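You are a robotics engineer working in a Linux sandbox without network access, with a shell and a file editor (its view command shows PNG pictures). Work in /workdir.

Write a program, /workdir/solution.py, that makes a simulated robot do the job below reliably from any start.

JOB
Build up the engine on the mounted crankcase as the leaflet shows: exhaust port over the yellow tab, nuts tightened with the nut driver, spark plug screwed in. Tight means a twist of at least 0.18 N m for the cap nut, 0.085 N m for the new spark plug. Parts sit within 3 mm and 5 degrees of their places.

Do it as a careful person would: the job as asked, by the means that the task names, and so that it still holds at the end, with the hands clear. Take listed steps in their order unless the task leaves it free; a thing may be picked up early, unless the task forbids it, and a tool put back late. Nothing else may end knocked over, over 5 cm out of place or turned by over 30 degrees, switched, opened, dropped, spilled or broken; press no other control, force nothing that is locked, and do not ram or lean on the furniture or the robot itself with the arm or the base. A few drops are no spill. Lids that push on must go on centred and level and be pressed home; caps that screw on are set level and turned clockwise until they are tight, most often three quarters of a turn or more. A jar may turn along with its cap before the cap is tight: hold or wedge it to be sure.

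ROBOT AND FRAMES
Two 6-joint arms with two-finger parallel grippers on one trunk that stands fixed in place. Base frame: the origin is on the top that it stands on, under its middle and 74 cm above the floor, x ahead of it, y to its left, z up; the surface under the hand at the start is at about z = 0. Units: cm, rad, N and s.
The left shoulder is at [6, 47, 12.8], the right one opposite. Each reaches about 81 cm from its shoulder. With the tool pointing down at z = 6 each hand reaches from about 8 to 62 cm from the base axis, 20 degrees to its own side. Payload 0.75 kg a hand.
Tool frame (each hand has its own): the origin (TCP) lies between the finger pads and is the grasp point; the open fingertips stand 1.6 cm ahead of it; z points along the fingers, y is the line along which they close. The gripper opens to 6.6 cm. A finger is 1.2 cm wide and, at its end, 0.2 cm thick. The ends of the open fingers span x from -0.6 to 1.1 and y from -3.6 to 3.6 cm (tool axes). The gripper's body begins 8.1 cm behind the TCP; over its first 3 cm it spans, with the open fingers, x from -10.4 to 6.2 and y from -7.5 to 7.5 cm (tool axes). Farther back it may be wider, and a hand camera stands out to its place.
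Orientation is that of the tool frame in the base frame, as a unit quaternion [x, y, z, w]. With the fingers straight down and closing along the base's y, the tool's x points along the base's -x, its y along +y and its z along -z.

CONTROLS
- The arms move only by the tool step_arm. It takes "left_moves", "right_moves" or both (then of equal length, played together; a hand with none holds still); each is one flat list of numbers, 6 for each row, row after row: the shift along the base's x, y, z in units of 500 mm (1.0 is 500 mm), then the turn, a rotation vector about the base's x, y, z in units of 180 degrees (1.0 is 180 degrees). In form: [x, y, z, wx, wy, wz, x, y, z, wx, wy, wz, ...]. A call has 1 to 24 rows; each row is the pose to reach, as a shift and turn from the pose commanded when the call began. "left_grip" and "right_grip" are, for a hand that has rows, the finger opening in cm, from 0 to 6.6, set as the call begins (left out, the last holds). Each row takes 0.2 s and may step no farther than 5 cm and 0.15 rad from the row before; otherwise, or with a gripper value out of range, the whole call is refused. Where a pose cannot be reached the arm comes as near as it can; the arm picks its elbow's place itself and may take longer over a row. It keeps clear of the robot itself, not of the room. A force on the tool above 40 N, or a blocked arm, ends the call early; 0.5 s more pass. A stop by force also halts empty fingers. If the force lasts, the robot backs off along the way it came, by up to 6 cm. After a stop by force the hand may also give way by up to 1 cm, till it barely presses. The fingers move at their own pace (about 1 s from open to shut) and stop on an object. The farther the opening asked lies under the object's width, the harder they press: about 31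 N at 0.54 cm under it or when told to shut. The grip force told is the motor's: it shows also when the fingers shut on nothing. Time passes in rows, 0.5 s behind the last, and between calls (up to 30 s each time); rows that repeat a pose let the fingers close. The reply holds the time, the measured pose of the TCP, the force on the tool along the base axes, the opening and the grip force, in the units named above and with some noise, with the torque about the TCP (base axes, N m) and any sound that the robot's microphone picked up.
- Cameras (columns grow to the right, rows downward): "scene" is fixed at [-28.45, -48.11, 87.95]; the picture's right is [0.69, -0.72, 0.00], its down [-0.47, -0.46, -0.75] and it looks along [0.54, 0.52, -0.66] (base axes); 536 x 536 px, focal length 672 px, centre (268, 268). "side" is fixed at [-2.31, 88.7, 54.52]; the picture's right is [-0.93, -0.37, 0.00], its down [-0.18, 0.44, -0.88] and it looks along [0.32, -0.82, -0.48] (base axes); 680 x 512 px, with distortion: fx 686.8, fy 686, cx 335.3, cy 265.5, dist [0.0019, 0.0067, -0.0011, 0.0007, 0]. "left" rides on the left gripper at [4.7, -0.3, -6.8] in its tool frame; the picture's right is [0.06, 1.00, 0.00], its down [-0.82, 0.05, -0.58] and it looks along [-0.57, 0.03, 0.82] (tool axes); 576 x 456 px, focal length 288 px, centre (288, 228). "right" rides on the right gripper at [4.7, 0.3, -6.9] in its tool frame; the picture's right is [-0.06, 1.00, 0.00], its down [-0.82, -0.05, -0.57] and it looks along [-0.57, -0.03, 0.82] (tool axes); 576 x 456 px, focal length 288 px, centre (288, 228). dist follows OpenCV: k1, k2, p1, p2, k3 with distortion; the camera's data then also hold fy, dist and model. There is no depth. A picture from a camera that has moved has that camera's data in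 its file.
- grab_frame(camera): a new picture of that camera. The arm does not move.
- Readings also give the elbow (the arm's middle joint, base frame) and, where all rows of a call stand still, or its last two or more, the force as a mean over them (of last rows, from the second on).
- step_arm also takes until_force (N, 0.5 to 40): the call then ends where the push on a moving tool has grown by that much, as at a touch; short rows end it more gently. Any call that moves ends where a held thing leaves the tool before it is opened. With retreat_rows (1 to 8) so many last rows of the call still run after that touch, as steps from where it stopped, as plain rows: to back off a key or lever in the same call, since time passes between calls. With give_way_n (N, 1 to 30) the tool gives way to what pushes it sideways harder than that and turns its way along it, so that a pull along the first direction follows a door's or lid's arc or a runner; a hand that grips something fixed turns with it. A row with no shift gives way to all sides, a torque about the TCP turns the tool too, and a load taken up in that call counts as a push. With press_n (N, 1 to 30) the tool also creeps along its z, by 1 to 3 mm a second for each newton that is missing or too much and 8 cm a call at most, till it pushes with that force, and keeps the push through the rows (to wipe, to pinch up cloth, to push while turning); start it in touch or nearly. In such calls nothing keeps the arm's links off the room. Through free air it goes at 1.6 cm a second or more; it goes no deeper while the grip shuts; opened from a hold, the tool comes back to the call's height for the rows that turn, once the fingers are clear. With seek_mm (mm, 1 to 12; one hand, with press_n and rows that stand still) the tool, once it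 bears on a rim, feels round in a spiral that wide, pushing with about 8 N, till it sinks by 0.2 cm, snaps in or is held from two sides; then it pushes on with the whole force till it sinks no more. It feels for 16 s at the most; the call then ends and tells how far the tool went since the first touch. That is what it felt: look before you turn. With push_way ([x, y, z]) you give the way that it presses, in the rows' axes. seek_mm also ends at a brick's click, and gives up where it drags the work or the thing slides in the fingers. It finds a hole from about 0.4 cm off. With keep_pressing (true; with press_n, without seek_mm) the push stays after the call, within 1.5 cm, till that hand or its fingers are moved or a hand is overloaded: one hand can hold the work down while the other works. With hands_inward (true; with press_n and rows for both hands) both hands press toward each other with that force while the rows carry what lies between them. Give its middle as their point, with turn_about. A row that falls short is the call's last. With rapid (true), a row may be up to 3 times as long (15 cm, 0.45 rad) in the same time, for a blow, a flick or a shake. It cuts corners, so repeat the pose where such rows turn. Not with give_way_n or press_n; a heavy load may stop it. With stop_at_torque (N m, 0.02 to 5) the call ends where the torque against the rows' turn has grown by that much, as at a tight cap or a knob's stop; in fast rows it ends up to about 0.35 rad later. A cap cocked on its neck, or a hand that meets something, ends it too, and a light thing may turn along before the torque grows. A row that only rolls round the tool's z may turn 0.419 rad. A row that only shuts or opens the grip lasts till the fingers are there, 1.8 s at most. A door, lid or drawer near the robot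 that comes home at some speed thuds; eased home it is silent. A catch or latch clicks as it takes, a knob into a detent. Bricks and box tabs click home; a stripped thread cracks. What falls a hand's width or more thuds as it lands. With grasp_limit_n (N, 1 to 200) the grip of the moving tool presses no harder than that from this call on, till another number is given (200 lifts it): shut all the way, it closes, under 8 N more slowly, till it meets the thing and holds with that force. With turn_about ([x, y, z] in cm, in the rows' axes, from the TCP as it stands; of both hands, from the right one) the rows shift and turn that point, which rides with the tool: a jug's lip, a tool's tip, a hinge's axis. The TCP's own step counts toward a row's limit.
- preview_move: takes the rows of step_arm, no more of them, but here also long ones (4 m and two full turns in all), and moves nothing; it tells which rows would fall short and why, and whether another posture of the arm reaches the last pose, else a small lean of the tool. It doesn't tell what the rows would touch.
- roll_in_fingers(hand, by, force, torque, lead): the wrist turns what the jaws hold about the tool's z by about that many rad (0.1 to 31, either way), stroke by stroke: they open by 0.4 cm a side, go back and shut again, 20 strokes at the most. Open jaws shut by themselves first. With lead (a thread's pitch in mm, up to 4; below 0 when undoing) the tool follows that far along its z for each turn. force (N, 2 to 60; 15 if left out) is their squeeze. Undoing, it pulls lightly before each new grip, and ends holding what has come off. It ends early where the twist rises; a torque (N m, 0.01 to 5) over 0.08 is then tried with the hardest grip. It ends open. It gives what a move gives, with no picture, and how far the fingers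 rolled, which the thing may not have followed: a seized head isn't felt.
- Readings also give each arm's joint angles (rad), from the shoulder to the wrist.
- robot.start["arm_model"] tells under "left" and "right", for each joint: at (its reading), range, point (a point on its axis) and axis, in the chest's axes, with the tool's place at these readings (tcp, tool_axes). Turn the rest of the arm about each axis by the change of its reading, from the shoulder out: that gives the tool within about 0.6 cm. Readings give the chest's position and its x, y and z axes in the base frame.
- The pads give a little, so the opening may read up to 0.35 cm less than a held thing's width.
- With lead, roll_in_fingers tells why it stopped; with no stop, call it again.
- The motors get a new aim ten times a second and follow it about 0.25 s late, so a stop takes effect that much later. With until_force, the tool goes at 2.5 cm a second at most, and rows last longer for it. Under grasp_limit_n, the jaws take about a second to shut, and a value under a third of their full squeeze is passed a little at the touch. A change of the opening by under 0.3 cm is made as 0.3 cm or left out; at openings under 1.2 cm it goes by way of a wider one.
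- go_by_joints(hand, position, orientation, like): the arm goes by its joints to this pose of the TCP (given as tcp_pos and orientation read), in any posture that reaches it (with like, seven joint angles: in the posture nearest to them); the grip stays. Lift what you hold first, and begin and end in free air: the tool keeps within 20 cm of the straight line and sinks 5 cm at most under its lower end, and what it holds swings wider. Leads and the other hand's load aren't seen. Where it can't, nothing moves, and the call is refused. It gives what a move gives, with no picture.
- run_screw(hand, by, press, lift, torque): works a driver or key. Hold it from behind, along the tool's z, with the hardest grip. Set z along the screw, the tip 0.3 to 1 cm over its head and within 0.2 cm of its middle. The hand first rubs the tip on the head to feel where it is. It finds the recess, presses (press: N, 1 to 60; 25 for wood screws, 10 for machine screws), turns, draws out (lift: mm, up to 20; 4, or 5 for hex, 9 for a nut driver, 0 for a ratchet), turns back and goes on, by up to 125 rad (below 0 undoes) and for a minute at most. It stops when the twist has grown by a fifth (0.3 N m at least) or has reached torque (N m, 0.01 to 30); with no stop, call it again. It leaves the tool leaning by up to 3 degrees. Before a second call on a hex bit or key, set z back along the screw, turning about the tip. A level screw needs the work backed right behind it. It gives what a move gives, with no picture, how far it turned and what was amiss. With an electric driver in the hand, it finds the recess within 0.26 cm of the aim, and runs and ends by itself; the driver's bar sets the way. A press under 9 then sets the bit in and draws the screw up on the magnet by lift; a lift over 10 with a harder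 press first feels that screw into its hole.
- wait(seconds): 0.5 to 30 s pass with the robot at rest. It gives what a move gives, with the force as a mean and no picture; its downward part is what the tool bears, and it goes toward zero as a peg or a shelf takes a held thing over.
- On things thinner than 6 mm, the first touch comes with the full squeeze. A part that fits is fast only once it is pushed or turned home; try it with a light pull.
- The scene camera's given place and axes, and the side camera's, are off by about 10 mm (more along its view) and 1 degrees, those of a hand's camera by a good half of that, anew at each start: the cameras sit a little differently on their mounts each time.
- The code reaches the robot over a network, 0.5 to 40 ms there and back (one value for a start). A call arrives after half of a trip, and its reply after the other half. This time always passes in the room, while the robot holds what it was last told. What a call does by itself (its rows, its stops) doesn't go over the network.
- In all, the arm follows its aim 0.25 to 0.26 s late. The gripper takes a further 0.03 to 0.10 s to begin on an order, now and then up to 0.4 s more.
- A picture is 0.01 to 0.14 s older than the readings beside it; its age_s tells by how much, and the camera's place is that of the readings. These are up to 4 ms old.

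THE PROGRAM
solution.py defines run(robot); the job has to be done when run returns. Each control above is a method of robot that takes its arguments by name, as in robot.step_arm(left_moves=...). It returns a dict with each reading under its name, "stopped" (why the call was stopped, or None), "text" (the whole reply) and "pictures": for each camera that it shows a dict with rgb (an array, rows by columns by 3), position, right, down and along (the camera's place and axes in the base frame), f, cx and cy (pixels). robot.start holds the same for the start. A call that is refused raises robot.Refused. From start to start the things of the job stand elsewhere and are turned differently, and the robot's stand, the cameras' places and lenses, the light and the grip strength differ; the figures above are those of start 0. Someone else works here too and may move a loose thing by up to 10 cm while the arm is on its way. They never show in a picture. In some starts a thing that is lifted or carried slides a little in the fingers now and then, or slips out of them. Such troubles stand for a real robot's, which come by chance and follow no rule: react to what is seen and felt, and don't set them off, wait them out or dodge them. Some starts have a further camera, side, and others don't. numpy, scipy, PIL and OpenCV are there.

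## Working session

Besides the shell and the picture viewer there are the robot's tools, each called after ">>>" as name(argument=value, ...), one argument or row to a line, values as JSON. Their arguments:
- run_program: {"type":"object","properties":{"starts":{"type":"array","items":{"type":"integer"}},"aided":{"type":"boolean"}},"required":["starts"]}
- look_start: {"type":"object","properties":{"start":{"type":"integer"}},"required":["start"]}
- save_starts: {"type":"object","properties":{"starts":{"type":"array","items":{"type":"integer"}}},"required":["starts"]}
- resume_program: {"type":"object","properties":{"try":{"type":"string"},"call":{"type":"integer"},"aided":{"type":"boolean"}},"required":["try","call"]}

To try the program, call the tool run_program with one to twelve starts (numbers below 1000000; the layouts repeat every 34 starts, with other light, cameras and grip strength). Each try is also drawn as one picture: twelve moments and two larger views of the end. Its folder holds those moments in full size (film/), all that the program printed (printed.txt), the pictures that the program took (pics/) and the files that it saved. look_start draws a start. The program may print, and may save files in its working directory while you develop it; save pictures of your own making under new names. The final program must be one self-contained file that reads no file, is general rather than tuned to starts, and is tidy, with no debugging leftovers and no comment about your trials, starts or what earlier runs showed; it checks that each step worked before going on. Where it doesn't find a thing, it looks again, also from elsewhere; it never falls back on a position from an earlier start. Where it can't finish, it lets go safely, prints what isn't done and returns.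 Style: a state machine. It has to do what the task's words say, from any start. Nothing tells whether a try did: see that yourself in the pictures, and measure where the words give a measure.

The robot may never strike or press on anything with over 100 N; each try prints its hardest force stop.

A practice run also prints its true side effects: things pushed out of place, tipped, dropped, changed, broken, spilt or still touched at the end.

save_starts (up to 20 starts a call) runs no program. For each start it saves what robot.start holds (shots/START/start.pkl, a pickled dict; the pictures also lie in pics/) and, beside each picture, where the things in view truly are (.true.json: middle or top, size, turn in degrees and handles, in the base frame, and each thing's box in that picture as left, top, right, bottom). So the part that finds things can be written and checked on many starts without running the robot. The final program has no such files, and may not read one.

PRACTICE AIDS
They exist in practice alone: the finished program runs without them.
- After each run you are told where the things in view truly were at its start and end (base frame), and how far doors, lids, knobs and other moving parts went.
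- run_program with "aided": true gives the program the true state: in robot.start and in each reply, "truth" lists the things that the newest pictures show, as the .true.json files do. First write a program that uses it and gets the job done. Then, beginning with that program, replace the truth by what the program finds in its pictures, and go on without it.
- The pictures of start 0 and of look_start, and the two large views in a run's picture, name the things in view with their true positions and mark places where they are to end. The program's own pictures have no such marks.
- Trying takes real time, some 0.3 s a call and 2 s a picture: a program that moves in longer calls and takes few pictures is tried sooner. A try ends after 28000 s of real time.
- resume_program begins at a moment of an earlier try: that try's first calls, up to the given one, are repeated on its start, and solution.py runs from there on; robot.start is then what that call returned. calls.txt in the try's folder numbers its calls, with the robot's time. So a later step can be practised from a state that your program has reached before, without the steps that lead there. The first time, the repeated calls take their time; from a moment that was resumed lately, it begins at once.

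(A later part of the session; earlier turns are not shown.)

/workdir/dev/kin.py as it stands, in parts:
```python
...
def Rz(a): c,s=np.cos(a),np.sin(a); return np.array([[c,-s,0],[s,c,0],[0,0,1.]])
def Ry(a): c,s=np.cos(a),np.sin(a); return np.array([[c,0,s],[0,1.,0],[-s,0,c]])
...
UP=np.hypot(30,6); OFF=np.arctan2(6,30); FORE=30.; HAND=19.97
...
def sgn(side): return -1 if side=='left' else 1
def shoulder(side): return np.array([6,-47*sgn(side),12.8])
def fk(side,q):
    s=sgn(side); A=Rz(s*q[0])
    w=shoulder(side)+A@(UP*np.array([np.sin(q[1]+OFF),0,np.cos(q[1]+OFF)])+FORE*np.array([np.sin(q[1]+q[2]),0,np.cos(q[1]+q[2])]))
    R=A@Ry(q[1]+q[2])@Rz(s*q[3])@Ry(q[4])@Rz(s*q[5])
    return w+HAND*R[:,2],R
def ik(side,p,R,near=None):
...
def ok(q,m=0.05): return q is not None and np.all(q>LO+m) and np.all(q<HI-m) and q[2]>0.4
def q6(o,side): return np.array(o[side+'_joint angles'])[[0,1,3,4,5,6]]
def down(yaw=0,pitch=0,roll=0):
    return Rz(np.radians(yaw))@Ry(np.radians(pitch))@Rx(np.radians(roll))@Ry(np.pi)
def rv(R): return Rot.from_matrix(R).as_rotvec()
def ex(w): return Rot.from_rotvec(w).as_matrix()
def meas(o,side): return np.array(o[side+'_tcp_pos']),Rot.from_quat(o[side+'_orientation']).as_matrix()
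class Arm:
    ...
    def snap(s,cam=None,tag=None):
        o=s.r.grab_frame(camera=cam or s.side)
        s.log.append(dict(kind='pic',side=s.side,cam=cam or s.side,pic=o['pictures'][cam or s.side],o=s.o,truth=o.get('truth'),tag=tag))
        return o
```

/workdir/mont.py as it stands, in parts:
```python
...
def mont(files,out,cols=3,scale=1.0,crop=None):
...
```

View /workdir/view/m.png

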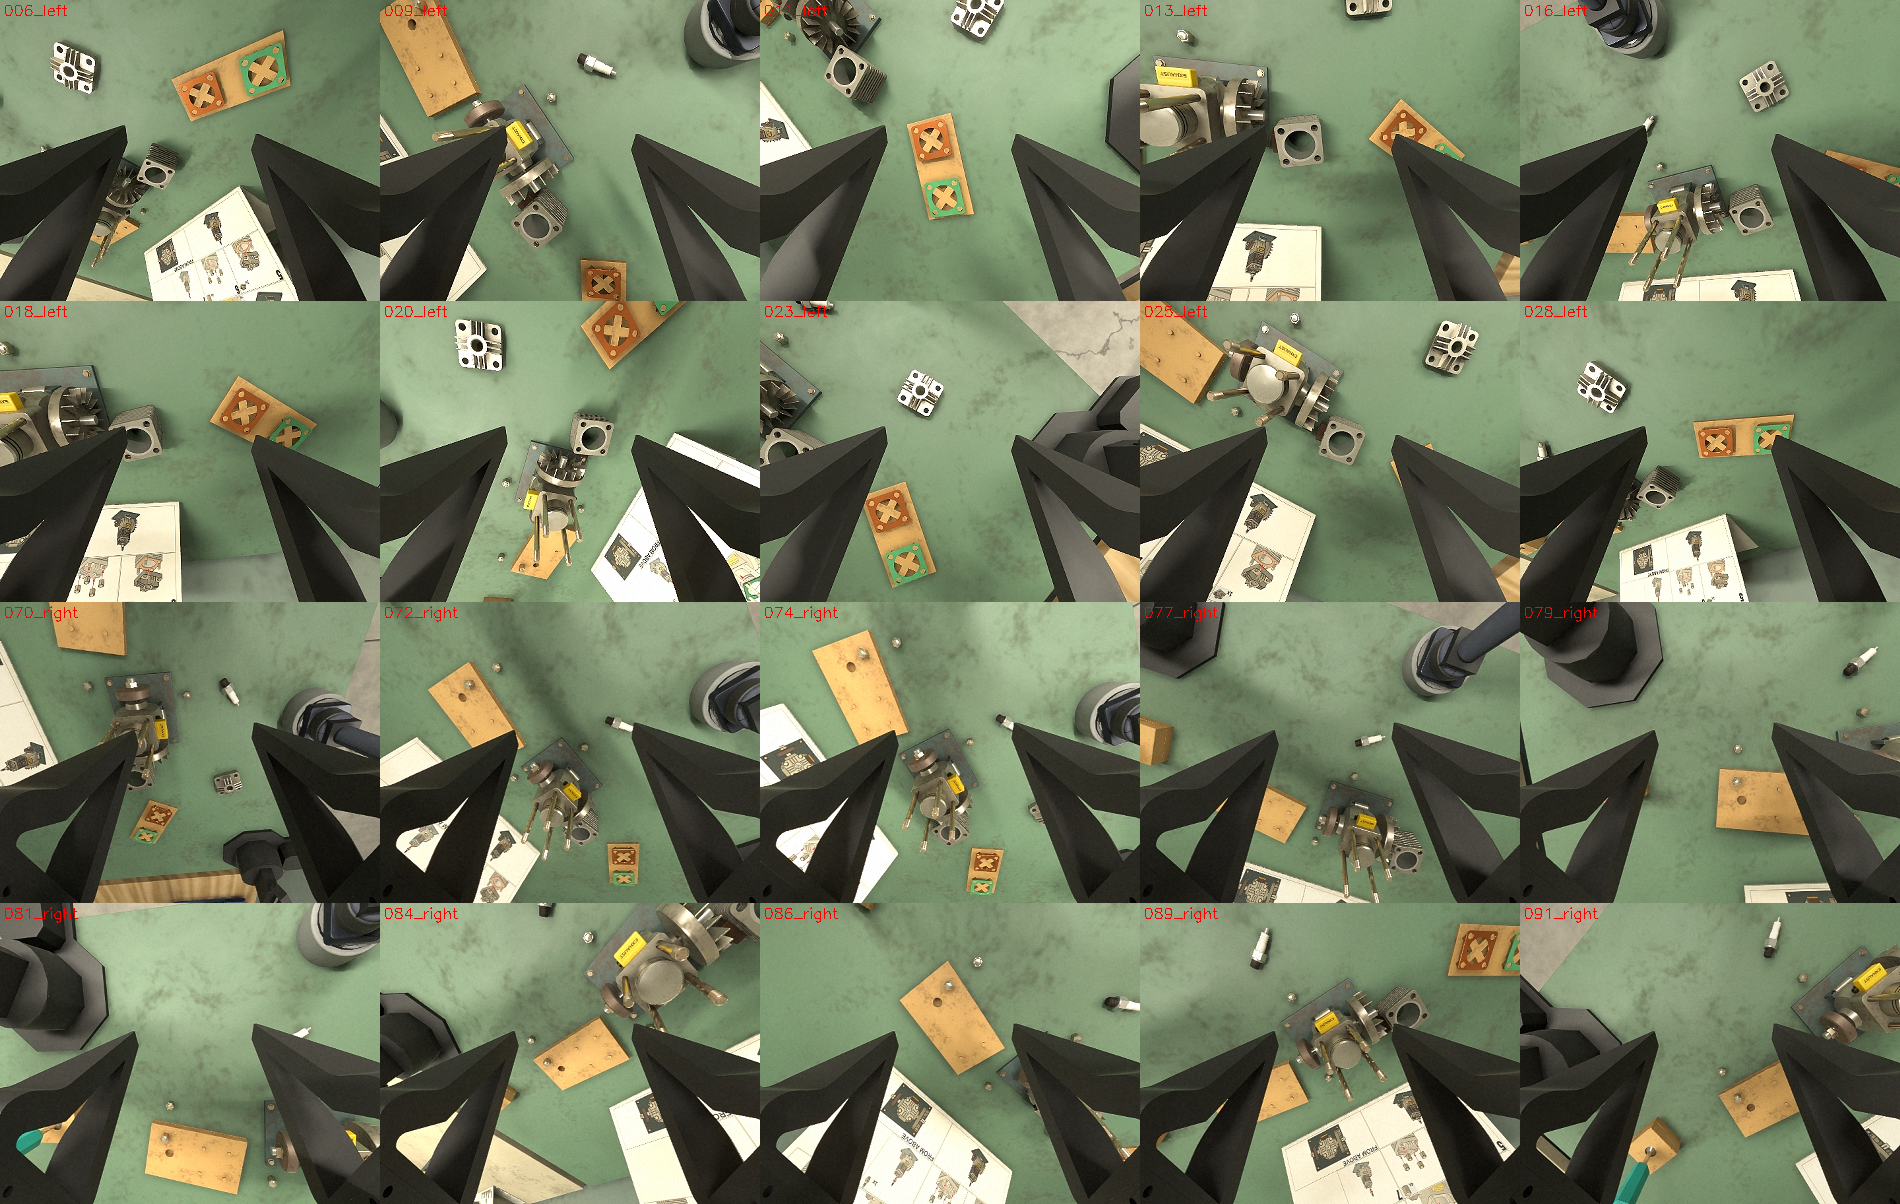

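```bash
cd /workdir; cat > dev/ba2.py <<'E'
import sys; sys.path.insert(0,'/workdir/dev')
from kin import *
from ba import campose
import scipy.sparse as sp, scipy.sparse.linalg as spl
def skew(v):
    S=np.zeros(v.shape[:-1]+(3,3)); S[...,0,1]=-v[...,2];S[...,0,2]=v[...,1];S[...,1,0]=v[...,2];S[...,1,2]=-v[...,0];S[...,2,0]=-v[...,1];S[...,2,1]=v[...,0]; return S
def solve(run,c0=(287.5,227.5),free_k=False):
    D=pickle.load(open(run+'/tracks.pkl','rb')); V=D['V']; X=D['X'].copy(); obs=D['obs']
    ci=obs[:,0].astype(int); pi=obs[:,1].astype(int); uv=obs[:,2:]
    P0=np.array([v['p'] for v in V]); R0=np.array([v['R'] for v in V]); P=P0.copy(); R=R0.copy()
    n=len(V); m=len(X); k=np.array([288.,*c0,0])
    for it in range(30):
        sc=max(0.5,12*0.7**it)
        d=X[pi]-P[ci]; Rt=R[ci].transpose(0,2,1); c=np.einsum('nij,nj->ni',Rt,d)
        xy=c[:,:2]/c[:,2:]; r2=(xy**2).sum(1,keepdims=True)
        r=k[0]*xy*(1+k[3]*r2)+k[1:3]-uv
        J=np.zeros((len(c),2,3)); J[:,0,0]=J[:,1,1]=k[0]/c[:,2]; J[:,:,2]=-k[0]*xy/c[:,2:]
        JX=J@Rt; JC=np.concatenate([-JX,JX@skew(d)],2)
        JK=np.stack([xy,np.tile([1.,0],(len(c),1)),np.tile([0,1.],(len(c),1)),k[0]*xy*r2],2)*free_k
        w=1/(1+(r**2).sum(1)/sc**2); w=np.sqrt(w)*(c[:,2]>1)
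        rows=np.arange(len(c)*2).reshape(-1,2,1)
        cols=np.concatenate([ci[:,None]*6+np.arange(6),np.tile(6*n+np.arange(4),(len(c),1)),6*n+4+pi[:,None]*3+np.arange(3)],1)[:,None,:]
        vals=np.concatenate([JC,JK,JX],2)*w[:,None,None]
        A=sp.csr_matrix((vals.ravel(),(np.broadcast_to(rows,vals.shape).ravel(),np.broadcast_to(cols,vals.shape).ravel())),shape=(len(c)*2,6*n+4+3*m))
        wp=np.r_[np.tile([.04]*3+[10]*3,n),[1e-6]*4,np.full(3*m,1e-2)]
        rp=np.r_[np.c_[P-P0,Rot.from_matrix(R@R0.transpose(0,2,1)).as_rotvec()].ravel(),np.zeros(4+3*m)]
        H=(A.T@A+sp.diags(wp)).tocsc(); g=A.T@(r*w[:,None]).ravel()+wp*rp
        dx=-spl.spsolve(H,g,permc_spec='MMD_AT_PLUS_A')
        dc=dx[:6*n].reshape(-1,6); P+=dc[:,:3]; R=Rot.from_rotvec(dc[:,3:]).as_matrix()@R; k+=dx[6*n:6*n+4]; X+=dx[6*n+4:].reshape(-1,3)
    e=np.linalg.norm(r,axis=1)
    print(run,'median',np.median(e),'inl',(e<1).mean(),k, 'min inl per view',np.bincount(ci[e<1],minlength=n).min())
    good=np.bincount(pi[e<1],minlength=m)>=3
    return V,P,R,X,good,np.bincount(ci[e<1],minlength=n)
if __name__=='__main__':
  for run in sys.argv[1:]:
    solve(run,free_k=True)
    V,P,R,X,good,cnt=solve(run)
    # table plane
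    G=X[good]; s=np.abs(G[:,2]-np.median(G[:,2]))<1.5
    for t in (1.5,.8,.4,.2,.1,.1):
        a=np.linalg.lstsq(np.c_[G[s,:2],np.ones(s.sum())],G[s,2],rcond=None)[0]; s=np.abs(np.c_[G[:,:2],np.ones(len(G))]@a-G[:,2])<t
    print('plane',a,s.sum(),len(G))
    nrm=np.r_[-a[:2],1]; nrm/=np.linalg.norm(nrm); Q=ex(np.cross(nrm,[0,0,1])); c=np.r_[25,0,25*a[0]+a[2]]
    P=(P-c)@Q.T+[25,0,0]; X=(X-c)@Q.T+[25,0,0]; R=Q@R
    pickle.dump(dict(V=V,P=P,R=R,X=X,good=good,cnt=cnt),open(run+'/ba.pkl','wb'))
E
time python3 dev/ba2.py runs/005_start{0,3,7,12}; python3 - <<'E'
import sys; sys.path.insert(0,'/workdir/dev')
from kin import *
np.set_printoptions(suppress=True,linewidth=200)
D=pickle.load(open('runs/005_start0/ba.pkl','rb'))
for v,P,R,c in list(zip(D['V'],D['P'],D['R'],D['cnt']))[::2]:
    print(v['cam'],c,np.round(q6(v['o'],v['cam']),2),np.round(P-v['p'],2),np.round(np.degrees(rv(R@v['R'].T)),2))
E
```

```text
runs/005_start0 median 0.26457198015342875 inl 0.8741248097412481 [2.88230536e+02 2.87507725e+02 2.27373406e+02 1.01661827e-03] min inl per view 35
runs/005_start0 median 0.26364773357026605 inl 0.8742770167427701 [288.  287.5 227.5   0. ] min inl per view 35
plane [0.04570487 0.00185919 0.2240873 ] 127 1062
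runs/005_start3 median 0.2709903656315585 inl 0.8862629246676514 [2.87971451e+02 2.87550386e+02 2.27324179e+02 1.22642277e-04] min inl per view 17
runs/005_start3 median 0.27104391776928116 inl 0.8857705563761694 [288.  287.5 227.5   0. ] min inl per view 17
plane [ 0.04496666  0.03331076 -0.6272337 ] 125 1011
runs/005_start7 median 0.19683329730900245 inl 0.926056338028169 [ 2.88159545e+02  2.87722481e+02  2.27549190e+02 -3.12553953e-04] min inl per view 14
runs/005_start7 median 0.19748023065939463 inl 0.9259389671361502 [288.  287.5 227.5   0. ] min inl per view 13
plane [ 0.00696368 -0.0107555   1.79349587] 176 1311
runs/005_start12 median 0.2275158055180223 inl 0.9184749543703102 [ 2.87796130e+02  2.87474807e+02  2.27490664e+02 -4.14365463e-04] min inl per view 51
runs/005_start12 median 0.22712035586111398 inl 0.9181707564388563 [288.  287.5 227.5   0. ] min inl per view 51
plane [ 0.06568748 -0.0260126  -0.41959859] 208 1517
left 151 [ 0.58 -0.13  1.66  0.05  1.67 -0.41] [ 1.2  -0.16 -1.59] [0.33 3.48 0.34]
left 96 [ 0.22 -0.23  1.95  0.55  1.6   0.87] [ 1.07 -1.01 -1.17] [0.38 3.59 0.07]
left 139 [1.1  0.16 1.31 0.3  1.84 0.77] [ 1.38  0.1  -0.73] [0.22 3.72 0.27]
left 94 [ 1.09  0.28  1.09 -0.19  1.97 -0.22] [ 1.55  0.42 -1.38] [0.   3.46 0.47]
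left 108 [0.93 0.6  0.6  0.25 2.   1.5 ] [ 0.98 -0.17 -1.61] [-0.01  3.62  0.34]
left 92 [ 1.01 -0.14  1.78  0.35  1.67  0.6 ] [ 1.33 -0.07 -0.48] [0.26 3.76 0.21]
left 77 [ 0.82 -0.12  1.63  0.11  1.81 -0.89] [ 1.7   0.08 -1.49] [0.4  3.36 0.32]
left 57 [1.02 0.33 1.2  0.31 2.06 1.09] [ 1.12 -0.07 -0.79] [0.27 3.52 0.23]
left 55 [ 1.32 -0.22  1.77  0.    1.64  1.75] [ 1.59 -0.47 -0.36] [-0.25  3.88  0.4 ]
left 115 [ 1.08  0.52  0.79 -0.03  2.12  1.07] [ 0.98  0.08 -1.26] [-0.1   3.51  0.45]
left 122 [1.26 0.31 1.09 0.28 1.94 0.91] [ 1.47  0.29 -0.46] [0.16 3.74 0.27]
left 110 [ 0.62 -0.29  1.92  0.34  1.68  0.56] [ 1.14 -0.52 -0.82] [0.31 3.59 0.21]
left 102 [0.81 0.23 1.25 0.12 1.71 0.02] [ 1.03  0.16 -1.71] [0.11 3.69 0.25]
right 91 [ 1.14  0.26  1.08 -0.    1.85 -0.47] [ 1.71  0.09 -1.17] [-1.    1.58 -1.54]
right 154 [ 1.15  0.18  1.26 -0.04  1.91 -0.06] [ 1.68  0.25 -1.01] [-0.89  1.4  -1.32]
right 104 [ 0.54 -0.02  1.7   0.3   1.92  0.62] [ 1.31  0.48 -1.51] [-1.99  2.38 -0.56]
right 44 [1.04 0.51 0.83 0.08 1.98 1.84] [ 1.09  0.48 -1.53] [-1.18  1.1  -1.45]
right 138 [1.11 0.31 1.11 0.16 1.55 1.54] [ 1.33  0.09 -1.22] [-0.63  1.66 -1.32]
right 111 [ 0.57 -0.02  1.75  0.39  1.87  0.88] [ 1.26  0.39 -1.52] [-1.9   2.42 -0.37]
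right 132 [1.12 0.06 1.53 0.43 1.71 1.05] [ 1.6   0.09 -0.9 ] [-0.94  1.42 -0.79]
right 145 [ 1.24 -0.35  1.82 -0.16  1.64 -0.42] [ 1.98  0.39 -0.77] [-0.61  1.51 -1.3 ]
right 82 [0.86 0.04 1.39 0.04 1.84 1.24] [ 1.32  0.39 -1.51] [-1.09  1.53 -1.29]
right 86 [1.09 0.41 1.07 0.25 1.73 0.25] [ 1.39 -0.04 -1.15] [-1.08  1.78 -1.05]
right 128 [ 1.2   0.53  0.84 -0.06  2.02  0.12] [ 1.39  0.13 -0.97] [-0.7   1.33 -1.53]
right 113 [ 0.71 -0.19  1.78  0.39  1.4   1.32] [ 1.19  0.28 -1.6 ] [-1.28  2.27 -0.75]
right 100 [ 0.84 -0.25  1.8   0.46  1.88  1.35] [ 1.82  0.49 -1.12] [-1.67  1.84 -0.83]
real	1m49.399s
user	1m45.252s
sys	0m3.582s
```

```bash
cd /workdir; cat > dev/fitarm.py <<'E'
import sys; sys.path.insert(0,'/workdir/dev')
from kin import *
from scipy.optimize import least_squares
np.set_printoptions(suppress=True,linewidth=220,precision=2)
def frames(side,q):
    s=sgn(side); A=Rz(s*q[0]); sh=shoulder(side)
    el=sh+A@(UP*np.array([np.sin(q[1]+OFF),0,np.cos(q[1]+OFF)]))
    F=A@Ry(q[1]+q[2]); w=el+FORE*F[:,2]; G=F@Rz(s*q[3]); R=G@Ry(q[4])@Rz(s*q[5])
    return np.array([sh,sh,el,w,w,w]),np.array([[0,0,s],A[:,1],A[:,1],s*F[:,2],G[:,1],s*R[:,2]]),w+HAND*R[:,2],R
def grav(side,q):
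    P,A,t,R=frames(side,q)
    M=[(0.8,P[1]+0.68*(P[2]-P[1]),1),(0.32,P[2]+0.35*(P[3]-P[2]),2),(0.41,P[2]+0.85*(P[3]-P[2]),3),(0.12,P[3]+4.6*R[:,2],4),(0.75,P[3]+R@np.array([-1.0,0,9.]),5)]
    tau=np.zeros(6)
    for m,c,j in M:
        for k in range(j+1): tau[k]+=A[k]@np.cross(c-P[k],[0,0,-9.81*m])/100
    return tau
def load(run):
    D=pickle.load(open(run+'/ba.pkl','rb')); V=D['V']
    log=pickle.load(open(run+'/log.pkl','rb'))
    mount={}
    for side in('left','right'):
        T=[(meas(v['o'],side),v) for v in V if v['cam']==side]
        mount[side]=(np.mean([R.T@(v['p']-p) for (p,R),v in T],0),Rot.from_matrix([R.T@v['R'] for (p,R),v in T]).mean().as_matrix())
    prev={}
    dq=[]
    for e in log:
        if e['kind']=='move':
            q=q6(e['o'],e['side']); last=q-prev.get(e['side'],q); prev[e['side']]=q; qc=ik(e['side'],e['p'],e['R'])
        elif e['cam']!='scene': dq.append((last,qc-q))
    for v,d in zip(V,dq):
        mp,mR=mount[v['cam']]; R=v['R']@mR.T; v['q']=ik(v['cam'],v['p']-R@mp,R); v['tau']=grav(v['cam'],v['q']); v['dq'],v['lag']=d
    return D,mount
def fit(D,mount,feat,nf):
    V=D['V']
    def res(x,raw=False):
        Q=ex(x[:3]); out=[]
        for v,P,R,c in zip(V,D['P'],D['R'],D['cnt']):
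            y=x[7:].reshape(2,-1)[int(v['cam']=='right')]
            q=v['q']+y[6:12]+feat(v,y[12:])
            p,Rt=fk(v['cam'],q); mp,mR=mount[v['cam']]
            cp=p+Rt@(mp+y[:3]); cR=Rt@ex(y[3:6])@mR
            Pw=Q@(P-[25,0,0])*(1+x[6])+[25,0,0]+x[3:6]
            out.append(np.r_[cp-Pw,rv(cR@(Q@R).T)*40]*(1 if raw else min(1,c/80)))
        if raw: return np.array(out)
        y=x[7:].reshape(2,-1)
        return np.r_[np.ravel(out),(y[:,:3]/0.4*.03).ravel(),(y[:,3:6]/0.008*.03).ravel(),(y[:,6:]/0.03*.03).ravel()]
    r=least_squares(res,np.zeros(7+2*(12+nf)),loss='soft_l1',f_scale=0.1)
    e=res(r.x,True); print('  rms',np.sqrt(np.median(e**2,0))*1.48*np.r_[10,10,10,[57.3/40]*3],'mm/deg gauge',np.degrees(r.x[:3]),r.x[3:6],r.x[6]*100)
    for y in r.x[7:].reshape(2,-1): print('     mount',y[:3],np.degrees(y[3:6]),'off',np.degrees(y[6:12]),'x',np.degrees(y[12:]))
    return r.x,e
if __name__=='__main__':
  for run in sys.argv[1:]:
    D,mount=load(run); print(run)
    fit(D,mount,lambda v,y:0,0)
    fit(D,mount,lambda v,y:np.r_[0,y[:4]*v['tau'][1:5],0],4)
    fit(D,mount,lambda v,y:np.r_[0,y[:4]*v['tau'][1:5],0]+y[4:10]*np.sign(v['dq']),10)
    fit(D,mount,lambda v,y:np.r_[0,y[:4]*v['tau'][1:5],0]+y[4:10]*np.r_[np.sign(v['dq'][0]),np.tanh(v['tau'][1:]/.05)],10)
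E
time python3 dev/fitarm.py runs/005_start{0,12}
```

```text
runs/005_start0
  rms [0.37 0.47 0.36 0.1  0.04 0.03] mm/deg gauge [-0.4  -3.58  0.44] [ 0.39 -0.27  1.06] 2.2441820118313194
     mount [0.6  0.02 0.21] [ 0.06  0.25 -0.05] off [-0.11 -0.32 -0.46  0.12  0.32  0.67] x []
     mount [ 0.29 -0.22 -0.45] [-0.39  0.18  0.1 ] off [ 0.72  0.12 -0.38 -2.62  0.34  1.11] x []
  rms [0.36 0.38 0.31 0.08 0.06 0.03] mm/deg gauge [-0.41 -3.58  0.41] [ 0.37 -0.29  1.04] 2.2731867289307752
     mount [0.61 0.02 0.23] [ 0.06  0.25 -0.05] off [-0.09 -0.25 -0.29  0.17  0.33  0.67] x [-0.01 -0.05  0.51  0.06]
     mount [ 0.29 -0.21 -0.45] [-0.4   0.14  0.1 ] off [ 0.72 -0.09 -0.18 -2.62  0.36  1.14] x [ 0.03 -0.03 -0.28  0.15]
  rms [0.34 0.44 0.31 0.07 0.05 0.03] mm/deg gauge [-0.4  -3.57  0.41] [ 0.36 -0.29  1.05] 2.273302059346339
     mount [0.62 0.02 0.21] [ 0.05  0.24 -0.05] off [-0.08 -0.24 -0.05  0.2   0.31  0.67] x [-0.01 -0.11  0.64 -0.01 -0.02  0.01  0.01  0.02 -0.02 -0.02]
     mount [ 0.29 -0.21 -0.45] [-0.41  0.14  0.1 ] off [ 0.72 -0.12 -0.03 -2.62  0.39  1.14] x [ 0.03 -0.06 -0.34  0.27  0.01 -0.    0.01 -0.02  0.02  0.01]
  rms [0.35 0.43 0.3  0.08 0.05 0.03] mm/deg gauge [-0.41 -3.57  0.41] [ 0.37 -0.3   1.05] 2.2646524643861765
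     mount [0.61 0.02 0.22] [ 0.06  0.25 -0.05] off [-0.09 -0.12 -0.12  0.18  0.32  0.67] x [-0.01 -0.06  0.84  0.04 -0.01 -0.12 -0.12 -0.06  0.01  0.02]
     mount [ 0.29 -0.21 -0.45] [-0.41  0.15  0.1 ] off [ 0.72 -0.04 -0.1  -2.63  0.37  1.14] x [ 0.02 -0.02 -0.13  0.38  0.   -0.04 -0.1  -0.03 -0.04  0.03]
runs/005_start12
  rms [0.3  0.28 0.28 0.03 0.03 0.02] mm/deg gauge [-0.95 -2.84  0.06] [-0.86  0.23  0.99] 1.5324284821178127
     mount [-0.07 -0.06  0.27] [-0.25  0.18 -0.13] off [ 0.38 -0.35 -0.28 -1.43  1.54  2.  ] x []
     mount [ 0.53 -0.03  0.13] [-0.01  0.12 -0.01] off [-0.82 -0.59  0.1   2.62  0.76 -0.21] x []
  rms [0.29 0.25 0.27 0.03 0.03 0.02] mm/deg gauge [-0.95 -2.83  0.05] [-0.87  0.23  0.99] 1.538945237151815
     mount [-0.07 -0.06  0.27] [-0.24  0.19 -0.13] off [ 0.39 -0.36  0.39 -1.42  1.55  2.01] x [-0.   -0.17  0.06  0.21]
     mount [ 0.53 -0.03  0.13] [-0.02  0.11 -0.01] off [-0.81 -0.65  0.03  2.62  0.75 -0.2 ] x [ 0.01  0.03 -0.1  -0.07]
  rms [0.23 0.26 0.27 0.03 0.03 0.02] mm/deg gauge [-0.94 -2.84  0.05] [-0.86  0.23  0.99] 1.5331028909900184
     mount [-0.07 -0.06  0.26] [-0.25  0.18 -0.13] off [ 0.39 -0.36  0.44 -1.42  1.53  2.01] x [-0.   -0.18  0.08  0.13 -0.   -0.02 -0.04  0.01 -0.02 -0.  ]
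     mount [ 0.52 -0.03  0.14] [-0.02  0.1  -0.01] off [-0.81 -0.63 -0.23  2.62  0.75 -0.19] x [ 0.    0.09 -0.14 -0.11  0.01 -0.01 -0.03 -0.01 -0.01  0.01]
  rms [0.28 0.25 0.28 0.03 0.03 0.02] mm/deg gauge [-0.95 -2.83  0.05] [-0.87  0.23  1.  ] 1.5498669756205106
     mount [-0.06 -0.06  0.27] [-0.24  0.19 -0.13] off [ 0.39 -0.18  0.19 -1.42  1.57  2.01] x [ 0.   -0.18  0.03  0.22  0.   -0.18  0.19  0.   -0.    0.03]
     mount [ 0.53 -0.03  0.14] [-0.02  0.11 -0.01] off [-0.81 -0.33  0.08  2.62  0.78 -0.2 ] x [ 0.01 -0.01 -0.2  -0.15  0.01 -0.33  0.08  0.02  0.02  0.09]
real	0m33.133s
user	0m50.186s
sys	0m0.076s
```

```bash
cd /workdir; cat > dev/t1.py <<'E'
from fitarm import *
import cv2
for run in sys.argv[1:]:
    D,mount=load(run); print(run)
    x,e=fit(D,mount,lambda v,y:0,0)
    Q=ex(x[:3]); X=(D['X']-[25,0,0])@Q.T*(1+x[6])+[25,0,0]+x[3:6]; G=X[D['good']]
    P=(D['P']-[25,0,0])@Q.T*(1+x[6])+[25,0,0]+x[3:6]; R=Q@D['R']
    pickle.dump(dict(V=D['V'],P=P,R=R,X=X,good=D['good'],x=x,mount=mount),open(run+'/ba3.pkl','wb'))
    print(np.histogram(G[:,2],np.arange(-2,2.1,.2))[0])
    s=np.abs(G[:,2])<1
    for t in (.8,.4,.2,.1,.1):
        a=np.linalg.lstsq(np.c_[G[s,:2],np.ones(s.sum())],G[s,2],rcond=None)[0]; s=np.abs(np.c_[G[:,:2],np.ones(len(G))]@a-G[:,2])<t
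    print('plane',np.degrees(a[:2]),a[2]+25*a[0],s.sum(),len(G))
E
cd dev; python3 t1.py ../runs/005_start{0,3,7,12}
```

```text
../runs/005_start0
  rms [0.37 0.47 0.36 0.1  0.04 0.03] mm/deg gauge [-0.4  -3.58  0.44] [ 0.39 -0.27  1.06] 2.2441820118313194
     mount [0.6  0.02 0.21] [ 0.06  0.25 -0.05] off [-0.11 -0.32 -0.46  0.12  0.32  0.67] x []
     mount [ 0.29 -0.22 -0.45] [-0.39  0.18  0.1 ] off [ 0.72  0.12 -0.38 -2.62  0.34  1.11] x []
[  0   0   0   0   0   0   0   1   8  29 177  93  38  11  16  25  15  38  42 130]
plane [0.44 0.2 ] 0.23496224789652803 261 1062
../runs/005_start3
  rms [0.38 0.33 0.53 0.11 0.06 0.05] mm/deg gauge [-0.49 -2.83 -0.98] [-0.28 -2.1   0.71] 1.3103684995007783
     mount [ 0.66 -0.1   0.09] [-0.13  0.43  0.11] off [ 1.08  0.32  0.15  0.03 -3.31 -1.45] x []
     mount [ 1.12 -0.13 -1.14] [ 0.17 -0.07  0.2 ] off [-0.96 -0.36  0.04  0.34  1.37  2.89] x []
[  0   0   0   0   1   0   3   8  91 238  80  24  27  21  14  31  54  71  80  11]
plane [ 0.15 -0.17] -0.0904620448324321 290 1011
../runs/005_start7
  rms [0.51 0.34 0.3  0.04 0.06 0.04] mm/deg gauge [-0.77  1.65  1.23] [-1.16 -0.08  1.98] 2.317084972906571
     mount [0.54 0.52 0.07] [ 0.53  0.1  -0.33] off [ 0.06 -0.13 -0.03  0.05  0.37  4.94] x []
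     mount [ 0.26 -0.41 -0.56] [-0.01  0.   -0.01] off [-1.35 -0.14 -0.95  4.42  1.61 -0.71] x []
[  0   0   0   0   0   0   0   1   2   8  29 246 177  30  30  25  22  20  77  43]
plane [ 0.11 -0.18] 0.3604073287595106 383 1311
../runs/005_start12
  rms [0.3  0.28 0.28 0.03 0.03 0.02] mm/deg gauge [-0.95 -2.84  0.06] [-0.86  0.23  0.99] 1.5324284821178127
     mount [-0.07 -0.06  0.27] [-0.25  0.18 -0.13] off [ 0.38 -0.35 -0.28 -1.43  1.54  2.  ] x []
     mount [ 0.53 -0.03  0.13] [-0.01  0.12 -0.01] off [-0.82 -0.59  0.1   2.62  0.76 -0.21] x []
[  0   0   0   0   0   0   0   2   1  12 129 347 148  36  46  45  20  32  24 167]
plane [ 0.41 -0.  ] 0.34233051424045996 545 1517
```

```bash
cd /workdir/dev; cat > t2.py <<'E'
from fitarm import *
for run in sys.argv[1:]:
    log=pickle.load(open(run+'/log.pkl','rb'))
    for side in ('left','right'):
        M=[e for e in log if e['kind']=='move' and e['side']==side]
        lag=[];dirs=[];taus=[]
        for a,b in zip(M[:-1],M[1:]):
            q=ik(side,*meas(b['o'],side)); qc=ik(side,b['p'],b['R'])
            w=rv(b['R']@a['R'].T); qb=ik(side,b['p']-0.12*(b['p']-a['p']),ex(-0.12*w)@b['R'])
            lag.append(qc-q); dirs.append(qc-qb); taus.append(grav(side,q))
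        lag=np.degrees(lag);dirs=np.degrees(dirs);taus=np.array(taus)
        print(run,side)
        for j in range(6):
            s=np.abs(dirs[:,j])>0.7
            P=lag[s&(dirs[:,j]>0),j];N=lag[s&(dirs[:,j]<0),j]
            print('  j',j,'pos %.2f sd %.2f n%d  neg %.2f sd %.2f n%d'%(P.mean(),P.std(),len(P),N.mean(),N.std(),len(N)))
E
python3 t2.py ../runs/005_start{0,3} 2>/dev/null
```

```text
../runs/005_start0 left
  j 0 pos 0.04 sd 0.34 n13  neg -0.07 sd 0.35 n11
  j 1 pos 0.27 sd 0.27 n13  neg -1.03 sd 0.33 n9
  j 2 pos 0.41 sd 0.29 n9  neg -0.63 sd 0.36 n14
  j 3 pos 0.33 sd 0.34 n6  neg 0.23 sd 0.70 n12
  j 4 pos 0.26 sd 0.31 n14  neg -0.30 sd 0.37 n8
  j 5 pos -0.15 sd 0.44 n12  neg -0.11 sd 0.33 n14
../runs/005_start0 right
  j 0 pos 0.05 sd 0.18 n9  neg -0.44 sd 0.16 n13
  j 1 pos 0.10 sd 0.32 n13  neg -1.27 sd 0.43 n10
  j 2 pos 0.50 sd 0.25 n11  neg -0.35 sd 0.47 n11
  j 3 pos 0.59 sd 0.29 n8  neg 0.07 sd 0.31 n10
  j 4 pos 0.00 sd 0.31 n9  neg -0.48 sd 0.31 n12
  j 5 pos -0.09 sd 0.27 n12  neg -0.29 sd 0.29 n13
../runs/005_start3 left
  j 0 pos 0.28 sd 0.50 n13  neg 0.42 sd 0.49 n11
  j 1 pos 0.72 sd 0.35 n13  neg -1.03 sd 0.32 n9
  j 2 pos 0.87 sd 0.55 n9  neg -0.47 sd 0.60 n14
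  j 3 pos -0.07 sd 0.43 n6  neg -0.08 sd 0.90 n12
  j 4 pos -0.06 sd 0.59 n14  neg -0.67 sd 0.43 n8
  j 5 pos -0.18 sd 0.44 n12  neg 0.01 sd 0.56 n14
../runs/005_start3 right
  j 0 pos 0.49 sd 0.29 n9  neg 0.15 sd 0.65 n13
  j 1 pos 0.90 sd 0.27 n13  neg -0.98 sd 0.32 n10
  j 2 pos 0.83 sd 0.55 n11  neg -0.59 sd 0.36 n11
  j 3 pos 0.03 sd 0.60 n8  neg -0.55 sd 0.63 n10
  j 4 pos -0.10 sd 0.32 n9  neg -0.78 sd 0.60 n12
  j 5 pos -0.05 sd 0.50 n12  neg 0.04 sd 0.67 n13
```

```bash
cd /workdir/dev; cat > rect.py <<'E'
from kin import *
import cv2
def project(P,R,X):
    c=(X-P)@R; return c[...,:2]/c[...,2:]*288+[287.5,227.5]
def rectify(rgb,P,R,o,ex_,ey_,w,h,res):
    u,v=np.meshgrid((np.arange(w)-w/2+.5)*res,(np.arange(h)-h/2+.5)*res)
    X=np.array(o)+u[...,None]*np.array(ex_)+v[...,None]*np.array(ey_)
    uv=project(P,R,X).astype(np.float32)
    return cv2.remap(rgb,uv[...,0],uv[...,1],cv2.INTER_CUBIC)
def grid(im,res,step=1.0):
    h,w=im.shape[:2]; o=im.copy()
    for k in range(-40,41):
        x=int(round(w/2-.5+k*step/res)); y=int(round(h/2-.5+k*step/res)); c=(255,0,0) if k%5==0 else (0,255,255)
        cv2.line(o,(x,0),(x,h),c,1); cv2.line(o,(0,y),(w,y),c,1)
    return cv2.addWeighted(im,.7,o,.3,0)
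def views(run):
    D=pickle.load(open(run+'/ba3.pkl','rb')); log=pickle.load(open(run+'/log.pkl','rb'))
    V=[e for e in log if e['kind']=='pic' and e['cam'] in('left','right')]
    return [(e['pic']['rgb'],P,R) for e,P,R in zip(V,D['P'],D['R'])]
E
cat > t3.py <<'E'
from rect import *
V=views('../runs/005_start0')
ims=[]
for z in (0.8,8,12,15.5):
    S=np.array([rectify(*v,[32,8,z],[1,0,0],[0,-1,0],480,480,.05) for v in V]).astype(np.float32)
    g=S.mean(3); S[g<45]=np.nan
    ims.append(grid(np.nan_to_num(np.nanmedian(S,0)).astype(np.uint8),.05))
cv2.imwrite('../view/m.png',np.hstack(ims)[...,::-1])
E
python3 t3.py 2>/dev/null
```

```text
(no output)
```

View /workdir/view/m.png

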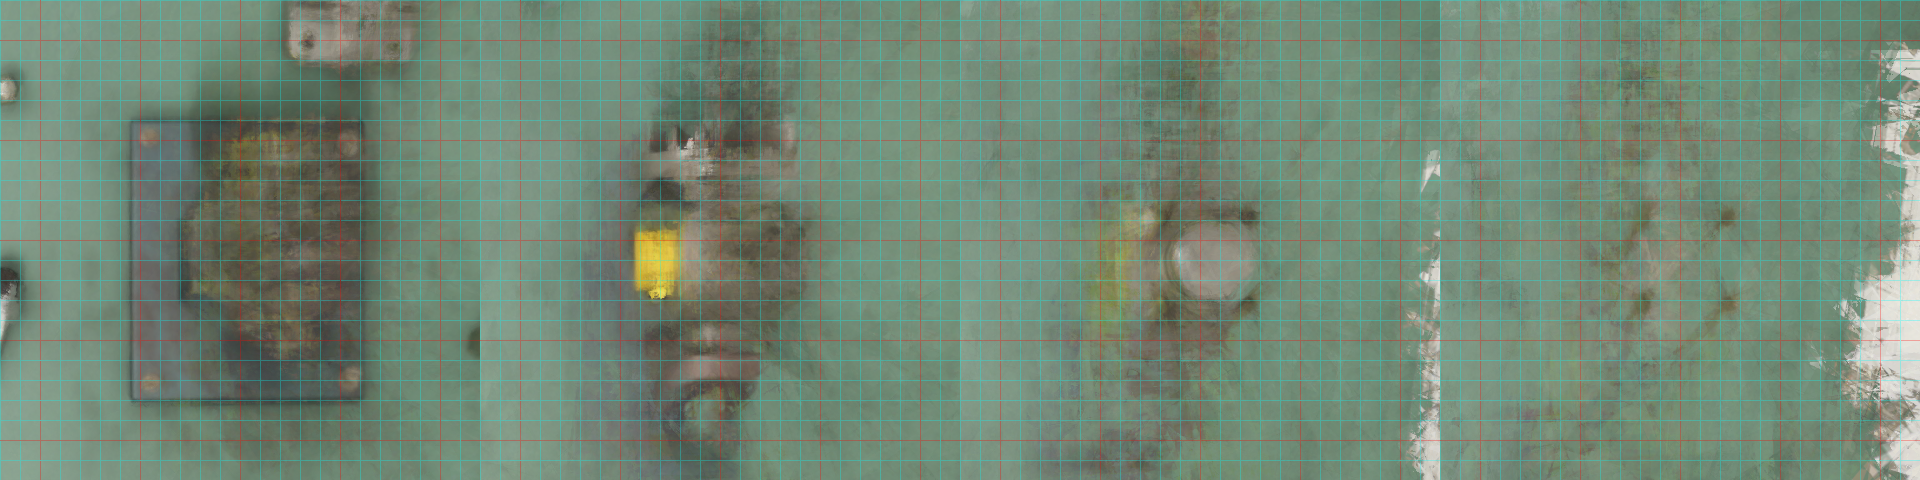

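```bash
cd /workdir; cat > solution.py <<'E'
import sys; sys.path.insert(0,'/workdir/dev')
from kin import *
CAM=np.array([4.7,0,-6.85])
def lookat(target,dist,yaw,pitch,up=15):
    R=down(yaw,pitch); a=np.radians(35-up)
    d=R@np.array([-np.sin(a),0,np.cos(a)])
    return np.array(target)-dist*d-R@CAM,R
def run(robot):
    log=[]; rng=np.random.default_rng(5)
    L=Arm(robot,'left',log); R=Arm(robot,'right',log)
    def go(A,p,Rr=None,**k):
        Rr=A.R if Rr is None else Rr
        w=rv(Rr@A.R.T)
        if np.linalg.norm(w)>2.5: A.go((A.p+p)/2,ex(w/2)@A.R,quiet=True)
        return A.go(p,Rr,quiet=True,**k)
    def look(A,tag,*a,safe=None,**k):
        p,Rr=lookat(*a,**k)
        if not ok(ik(A.side,p,Rr)): print('no',tag,a); return
        if safe: go(A,[p[0],p[1],safe],Rr)
        if go(A,p,Rr) is not None: A.snap(tag=tag)
        if safe: go(A,[p[0],p[1],safe],Rr)
    go(L,[25,45,30],down()); go(R,[25,-45,30],down())
    for A in (L,R):
        s=-sgn(A.side); n=0
        while n<10:
            p=np.array([rng.uniform(12,36),s*rng.uniform(0,36),rng.uniform(22,28)])
            Rr=down(rng.uniform(-75,75)-s*25,rng.uniform(0,35),rng.uniform(-15,15))
            if not A.rows(p,Rr)[1] or np.linalg.norm(rv(Rr@A.R.T))>2: continue
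            hit=p+Rr@np.array([-.57,0,.82])*p[2]/-(Rr@np.array([-.57,0,.82]))[2]
            if not(15<hit[0]<50 and -10<s*hit[1]<30): continue
            go(A,p,Rr); A.snap(tag='survey'); n+=1
        go(A,[25,s*35,24],down(0,30))
        for g in (4,2,0,6.6):
            go(A,A.p,grip=g,hold=6); A.snap(tag='finger')
        go(A,[25,s*45,30],down())
    C=[32.3,7,13]
    for yaw,pitch in ((0,20),(-45,0),(-90,0),(-90,20),(-135,10)): look(L,'case',C,21,yaw,pitch)
    for yaw,pitch in ((-90,-30),(-60,-40)): look(L,'case',[32.3,7,9],26,yaw,pitch,safe=26)
    go(L,[30,30,24],down())
    for yaw,pitch in ((-90,20),(-130,0)): look(L,'head',[37,19.9,2],16,yaw,pitch,safe=22)
    go(L,[33,38,22],down())
    for yaw,pitch in ((0,20),(-90,20),(0,-20)): look(L,'gasket',[41.8,45,1.6],14,yaw,pitch)
    look(L,'gasket',[39.2,35.7,1.6],14,0,20)
    go(L,[25,33,20],down())
    for yaw,pitch in ((0,20),(-90,20),(-90,-25),(-140,-10)): look(L,'barrel',[21.7,29.5,4],17,yaw,pitch)
    go(L,[25,45,30],down())
    for yaw,pitch in ((90,20),(45,-20)): look(R,'case',C,22,yaw,pitch)
    look(R,'case',[32.3,7,9],26,90,-35,safe=26)
    for yaw,pitch in ((90,20),(90,-15)): look(R,'plug',[19.3,3.8,1],13,yaw,pitch,safe=22)
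    go(R,[25,-25,22],down())
    for yaw,pitch in ((0,20),(90,20),(45,-25)): look(R,'nut',[35,-23.4,2.5],13,yaw,pitch)
    look(R,'board',[33.9,-19.7,2],22,0,20)
    go(R,[25,-32,24],down())
    for yaw,pitch in ((0,-35),(60,-30),(0,0)): look(R,'driver',[48.4,-32.5,9],23,yaw,pitch,safe=24)
    # right hand looks at left hand
    go(R,[25,-30,26],down()); go(L,[16,10,23],down(0))
    for yawL in (0,-45,-90,-135,-180):
        go(L,[16,10,23],down(yawL))
        look(R,'hand',[16,10,27],28,90,-50)
        if yawL==0: go(L,L.p,grip=0,hold=6); R.snap(tag='hand'); go(L,L.p,grip=6.6,hold=6)
        log.append(dict(kind='note',o=L.o))
    go(L,[25,25,25],down(-90))
    go(R,[25,-30,26],down())
    go(L,[30,12,24],down(-30))
    # friction
    q=ik('left',L.p,L.R)
    for d in [.25]*9+[-.25]*14+[.12]*16:
        q=q+np.radians(d); go(L,*fk('left',q),hold=0); log[-1]['tag']='fric'
    for k in range(3):
        o=robot.wait(seconds=2); log.append(dict(kind='wait',o=o))
    pickle.dump(log,open('log.pkl','wb'))
E
```

```text
(no output)
```

>>> run_program(
  starts=[0],
  aided=true,
)

```text
start 0: the program ran to its end; ended at 264 s after 201 calls; force stops 0; side effects: none; picture: runs/006_start0/film.png
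truly, at the start (base frame, cm): green base gasket middle [41.8, 45.0, 1.6], turned -106.0 degrees; finned cylinder barrel middle [21.7, 29.5, 2.7], turned -172.0 degrees; copper head gasket middle [39.2, 35.7, 1.6], turned -106.0 degrees; cylinder head middle [37.0, 19.9, 1.3], turned -3.0 degrees; cap nut middle [19.9, 15.5, 0.7], turned -175.0 degrees; cap nut middle [43.9, 2.9, 0.7], turned 83.0 degrees; cap nut middle [46.0, -18.4, 0.7], turned -121.0 degrees; cap nut middle [35.0, -23.4, 2.3], turned 154.0 degrees; new spark plug middle [19.3, 3.8, 1.0], turned -14.0 degrees; teal nut driver middle [48.4, -32.5, 8.5], turned -63.0 degrees; gasket rest middle [40.5, 40.3, 0.8], turned -106.0 degrees; nut driver stand middle [48.4, -32.5, 2.0], turned -63.0 degrees; peg board middle [33.9, -19.7, 1.0], turned -86.0 degrees
truly, at the end (base frame, cm): green base gasket middle [41.8, 45.0, 1.6], turned -106.0 degrees; finned cylinder barrel middle [21.7, 29.5, 2.7], turned -172.0 degrees; copper head gasket middle [39.2, 35.7, 1.6], turned -106.0 degrees; cylinder head middle [37.0, 19.9, 1.3], turned -3.0 degrees; cap nut middle [19.9, 15.5, 0.7], turned -175.0 degrees; cap nut middle [43.9, 2.9, 0.7], turned 83.0 degrees; cap nut middle [46.0, -18.4, 0.7], turned -121.0 degrees; cap nut middle [35.0, -23.4, 2.3], turned 154.0 degrees; new spark plug middle [19.3, 3.8, 1.0], turned -14.0 degrees; teal nut driver middle [48.4, -32.5, 8.5], turned -63.0 degrees; peg board middle [33.9, -19.7, 1.0], turned -86.0 degrees; nut driver stand middle [48.4, -32.5, 2.0], turned -63.0 degrees; gasket rest middle [40.5, 40.3, 0.8], turned -106.0 degrees; engine leaflet middle [61.9, -3.1, 13.3], turned -97.0 degrees
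no case ([32.3, 7, 13], 21, 0, 20)
no case ([32.3, 7, 13], 21, -90, 20)
no case ([32.3, 7, 13], 22, 90, 20)
no plug ([19.3, 3.8, 1], 13, 90, 20)
```

```bash
cd /workdir/dev; cat > t4.py <<'E'
from fitarm import *
sys.path.insert(0,'..'); from mont import mont
import cv2
log=pickle.load(open('../runs/006_start0/log.pkl','rb'))
F=[e for e in log if e.get('tag')=='fric']
for e in F:
    q=ik('left',*meas(e['o'],'left')); qc=ik('left',e['p'],e['R'])
    print(np.degrees(qc-ik('left',F[0]['p'],F[0]['R']))[0].round(2),np.degrees(q-ik('left',F[0]['p'],F[0]['R'])),e['o']['left_wrist_force'])
for e in log:
    if e['kind']=='wait': print('wait',np.degrees(ik('left',*meas(e['o'],'left'))-ik('left',F[0]['p'],F[0]['R'])))
V=[e for e in log if e['kind']=='pic']
ims=[]
for i,e in enumerate(V):
    if e['tag'] in('survey',): continue
    im=e['pic']['rgb'][...,::-1].copy(); cv2.putText(im,f"{i} {e['tag']}",(3,20),0,.7,(0,0,255),2); ims.append(im)
print(len(ims))
mont(ims[8:28],'../view/m.png',5,.68); mont(ims[:8]+ims[28:],'../view/m2.png',5,.68)
E
python3 t4.py
```

```text
0.0 [-0.08 -0.58  0.93 -0.14 -0.44 -0.09] [-5.5, 9.3, -6.0]
0.25 [-0.01 -0.24  0.98  0.31 -0.15  0.14] [-5.6, 8.6, -5.3]
0.5 [ 0.14 -0.08  0.96  0.62 -0.11  0.21] [-1.5, 3.8, -1.7]
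0.75 [0.55 0.19 0.96 0.68 0.19 0.63] [1.8, -0.7, 2.5]
1.0 [0.84 0.47 1.22 0.96 0.48 0.8 ] [-1.2, 1.7, 1.4]
1.25 [1.12 0.69 1.34 1.03 0.7  1.19] [1.5, -0.6, 2.5]
1.5 [1.15 0.99 1.69 1.64 0.89 1.17] [0.4, -0.4, 2.0]
1.75 [1.52 0.97 2.39 1.72 0.93 1.64] [2.5, -1.6, 4.2]
2.0 [1.91 1.16 2.89 1.8  1.13 2.  ] [1.5, -2.4, 4.1]
1.75 [1.9  1.29 2.77 1.95 1.28 2.01] [-4.1, 6.1, -2.6]
1.5 [1.55 1.28 2.39 1.69 1.27 1.68] [-6.4, 7.4, -5.3]
1.25 [1.4  1.33 2.15 1.29 1.2  1.6 ] [-3.5, 3.6, -3.3]
1.0 [1.06 1.33 1.92 1.29 0.79 1.25] [-0.9, 1.4, -1.6]
0.75 [0.87 1.3  1.91 0.96 0.5  1.04] [-2.1, 3.3, -4.3]
0.5 [0.5  1.33 1.74 0.88 0.23 0.65] [-0.9, 0.5, -2.5]
0.25 [0.33 1.24 1.27 0.51 0.05 0.35] [0.4, -1.4, -1.5]
0.0 [ 0.06  1.23  1.11  0.19 -0.13  0.19] [0.0, 0.9, -4.3]
-0.25 [-0.17  1.23  0.75  0.05 -0.27 -0.05] [-0.1, -0.6, -4.2]
-0.5 [-0.21  1.23 -0.04 -0.45 -0.41 -0.13] [1.3, -1.3, -3.4]
-0.75 [-0.65  0.78 -0.03 -0.39 -0.78 -0.46] [0.1, -1.6, -3.4]
-1.0 [-0.87  0.77 -0.61 -0.84 -0.71 -0.72] [1.0, -1.6, -2.8]
-1.25 [-1.19  0.35 -0.72 -1.07 -1.19 -1.07] [0.8, -1.6, -3.7]
-1.5 [-1.39  0.13 -1.04 -1.24 -1.4  -1.29] [-1.0, -1.2, -5.5]
-1.38 [-1.44  0.13 -1.12 -1.15 -1.4  -1.33] [4.8, -6.5, 3.2]
-1.26 [-1.41  0.05 -1.02 -1.14 -1.58 -1.3 ] [1.9, -2.7, -1.2]
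-1.14 [-1.4   0.04 -1.   -1.14 -1.58 -1.29] [6.2, -7.0, 4.3]
-1.02 [-1.29  0.02 -0.77 -0.92 -1.53 -1.16] [6.2, -8.3, 3.7]
-0.9 [-1.21  0.07 -0.69 -0.78 -1.48 -1.06] [5.9, -8.4, 3.7]
-0.78 [-1.11  0.01 -0.59 -0.63 -1.34 -1.06] [3.5, -2.5, 1.0]
-0.66 [-0.81 -0.01 -0.41 -0.65 -1.34 -0.76] [5.7, -5.4, 3.2]
-0.54 [-0.77 -0.09 -0.03 -0.5  -1.46 -0.7 ] [4.6, -6.0, 3.9]
-0.42 [-0.76 -0.07 -0.04 -0.22 -0.96 -0.67] [1.1, 1.7, -1.2]
-0.3 [-0.49 -0.05  0.19 -0.25 -0.89 -0.28] [4.8, -5.9, 5.1]
-0.18 [-0.33 -0.04  0.2  -0.03 -0.65 -0.21] [-1.6, 1.7, -2.0]
-0.06 [-0.31 -0.06  0.22  0.13 -0.48 -0.07] [-0.8, 0.8, -0.3]
0.06 [-0.   -0.07  0.32  0.04 -0.49  0.12] [2.9, -2.8, 4.2]
0.18 [ 0.18  0.03  0.26  0.01 -0.05  0.3 ] [0.7, 0.3, 1.1]
0.3 [ 0.24 -0.01  0.43  0.33 -0.16  0.28] [1.2, -1.8, 3.6]
0.42 [ 0.34 -0.04  0.5   0.41 -0.11  0.39] [0.9, 0.1, 3.5]
wait [0.39 0.04 0.59 0.39 0.05 0.43]
wait [ 0.39 -0.01  0.8   0.39 -0.12  0.44]
wait [ 0.41  0.06  0.8   0.38 -0.03  0.45]
39
```

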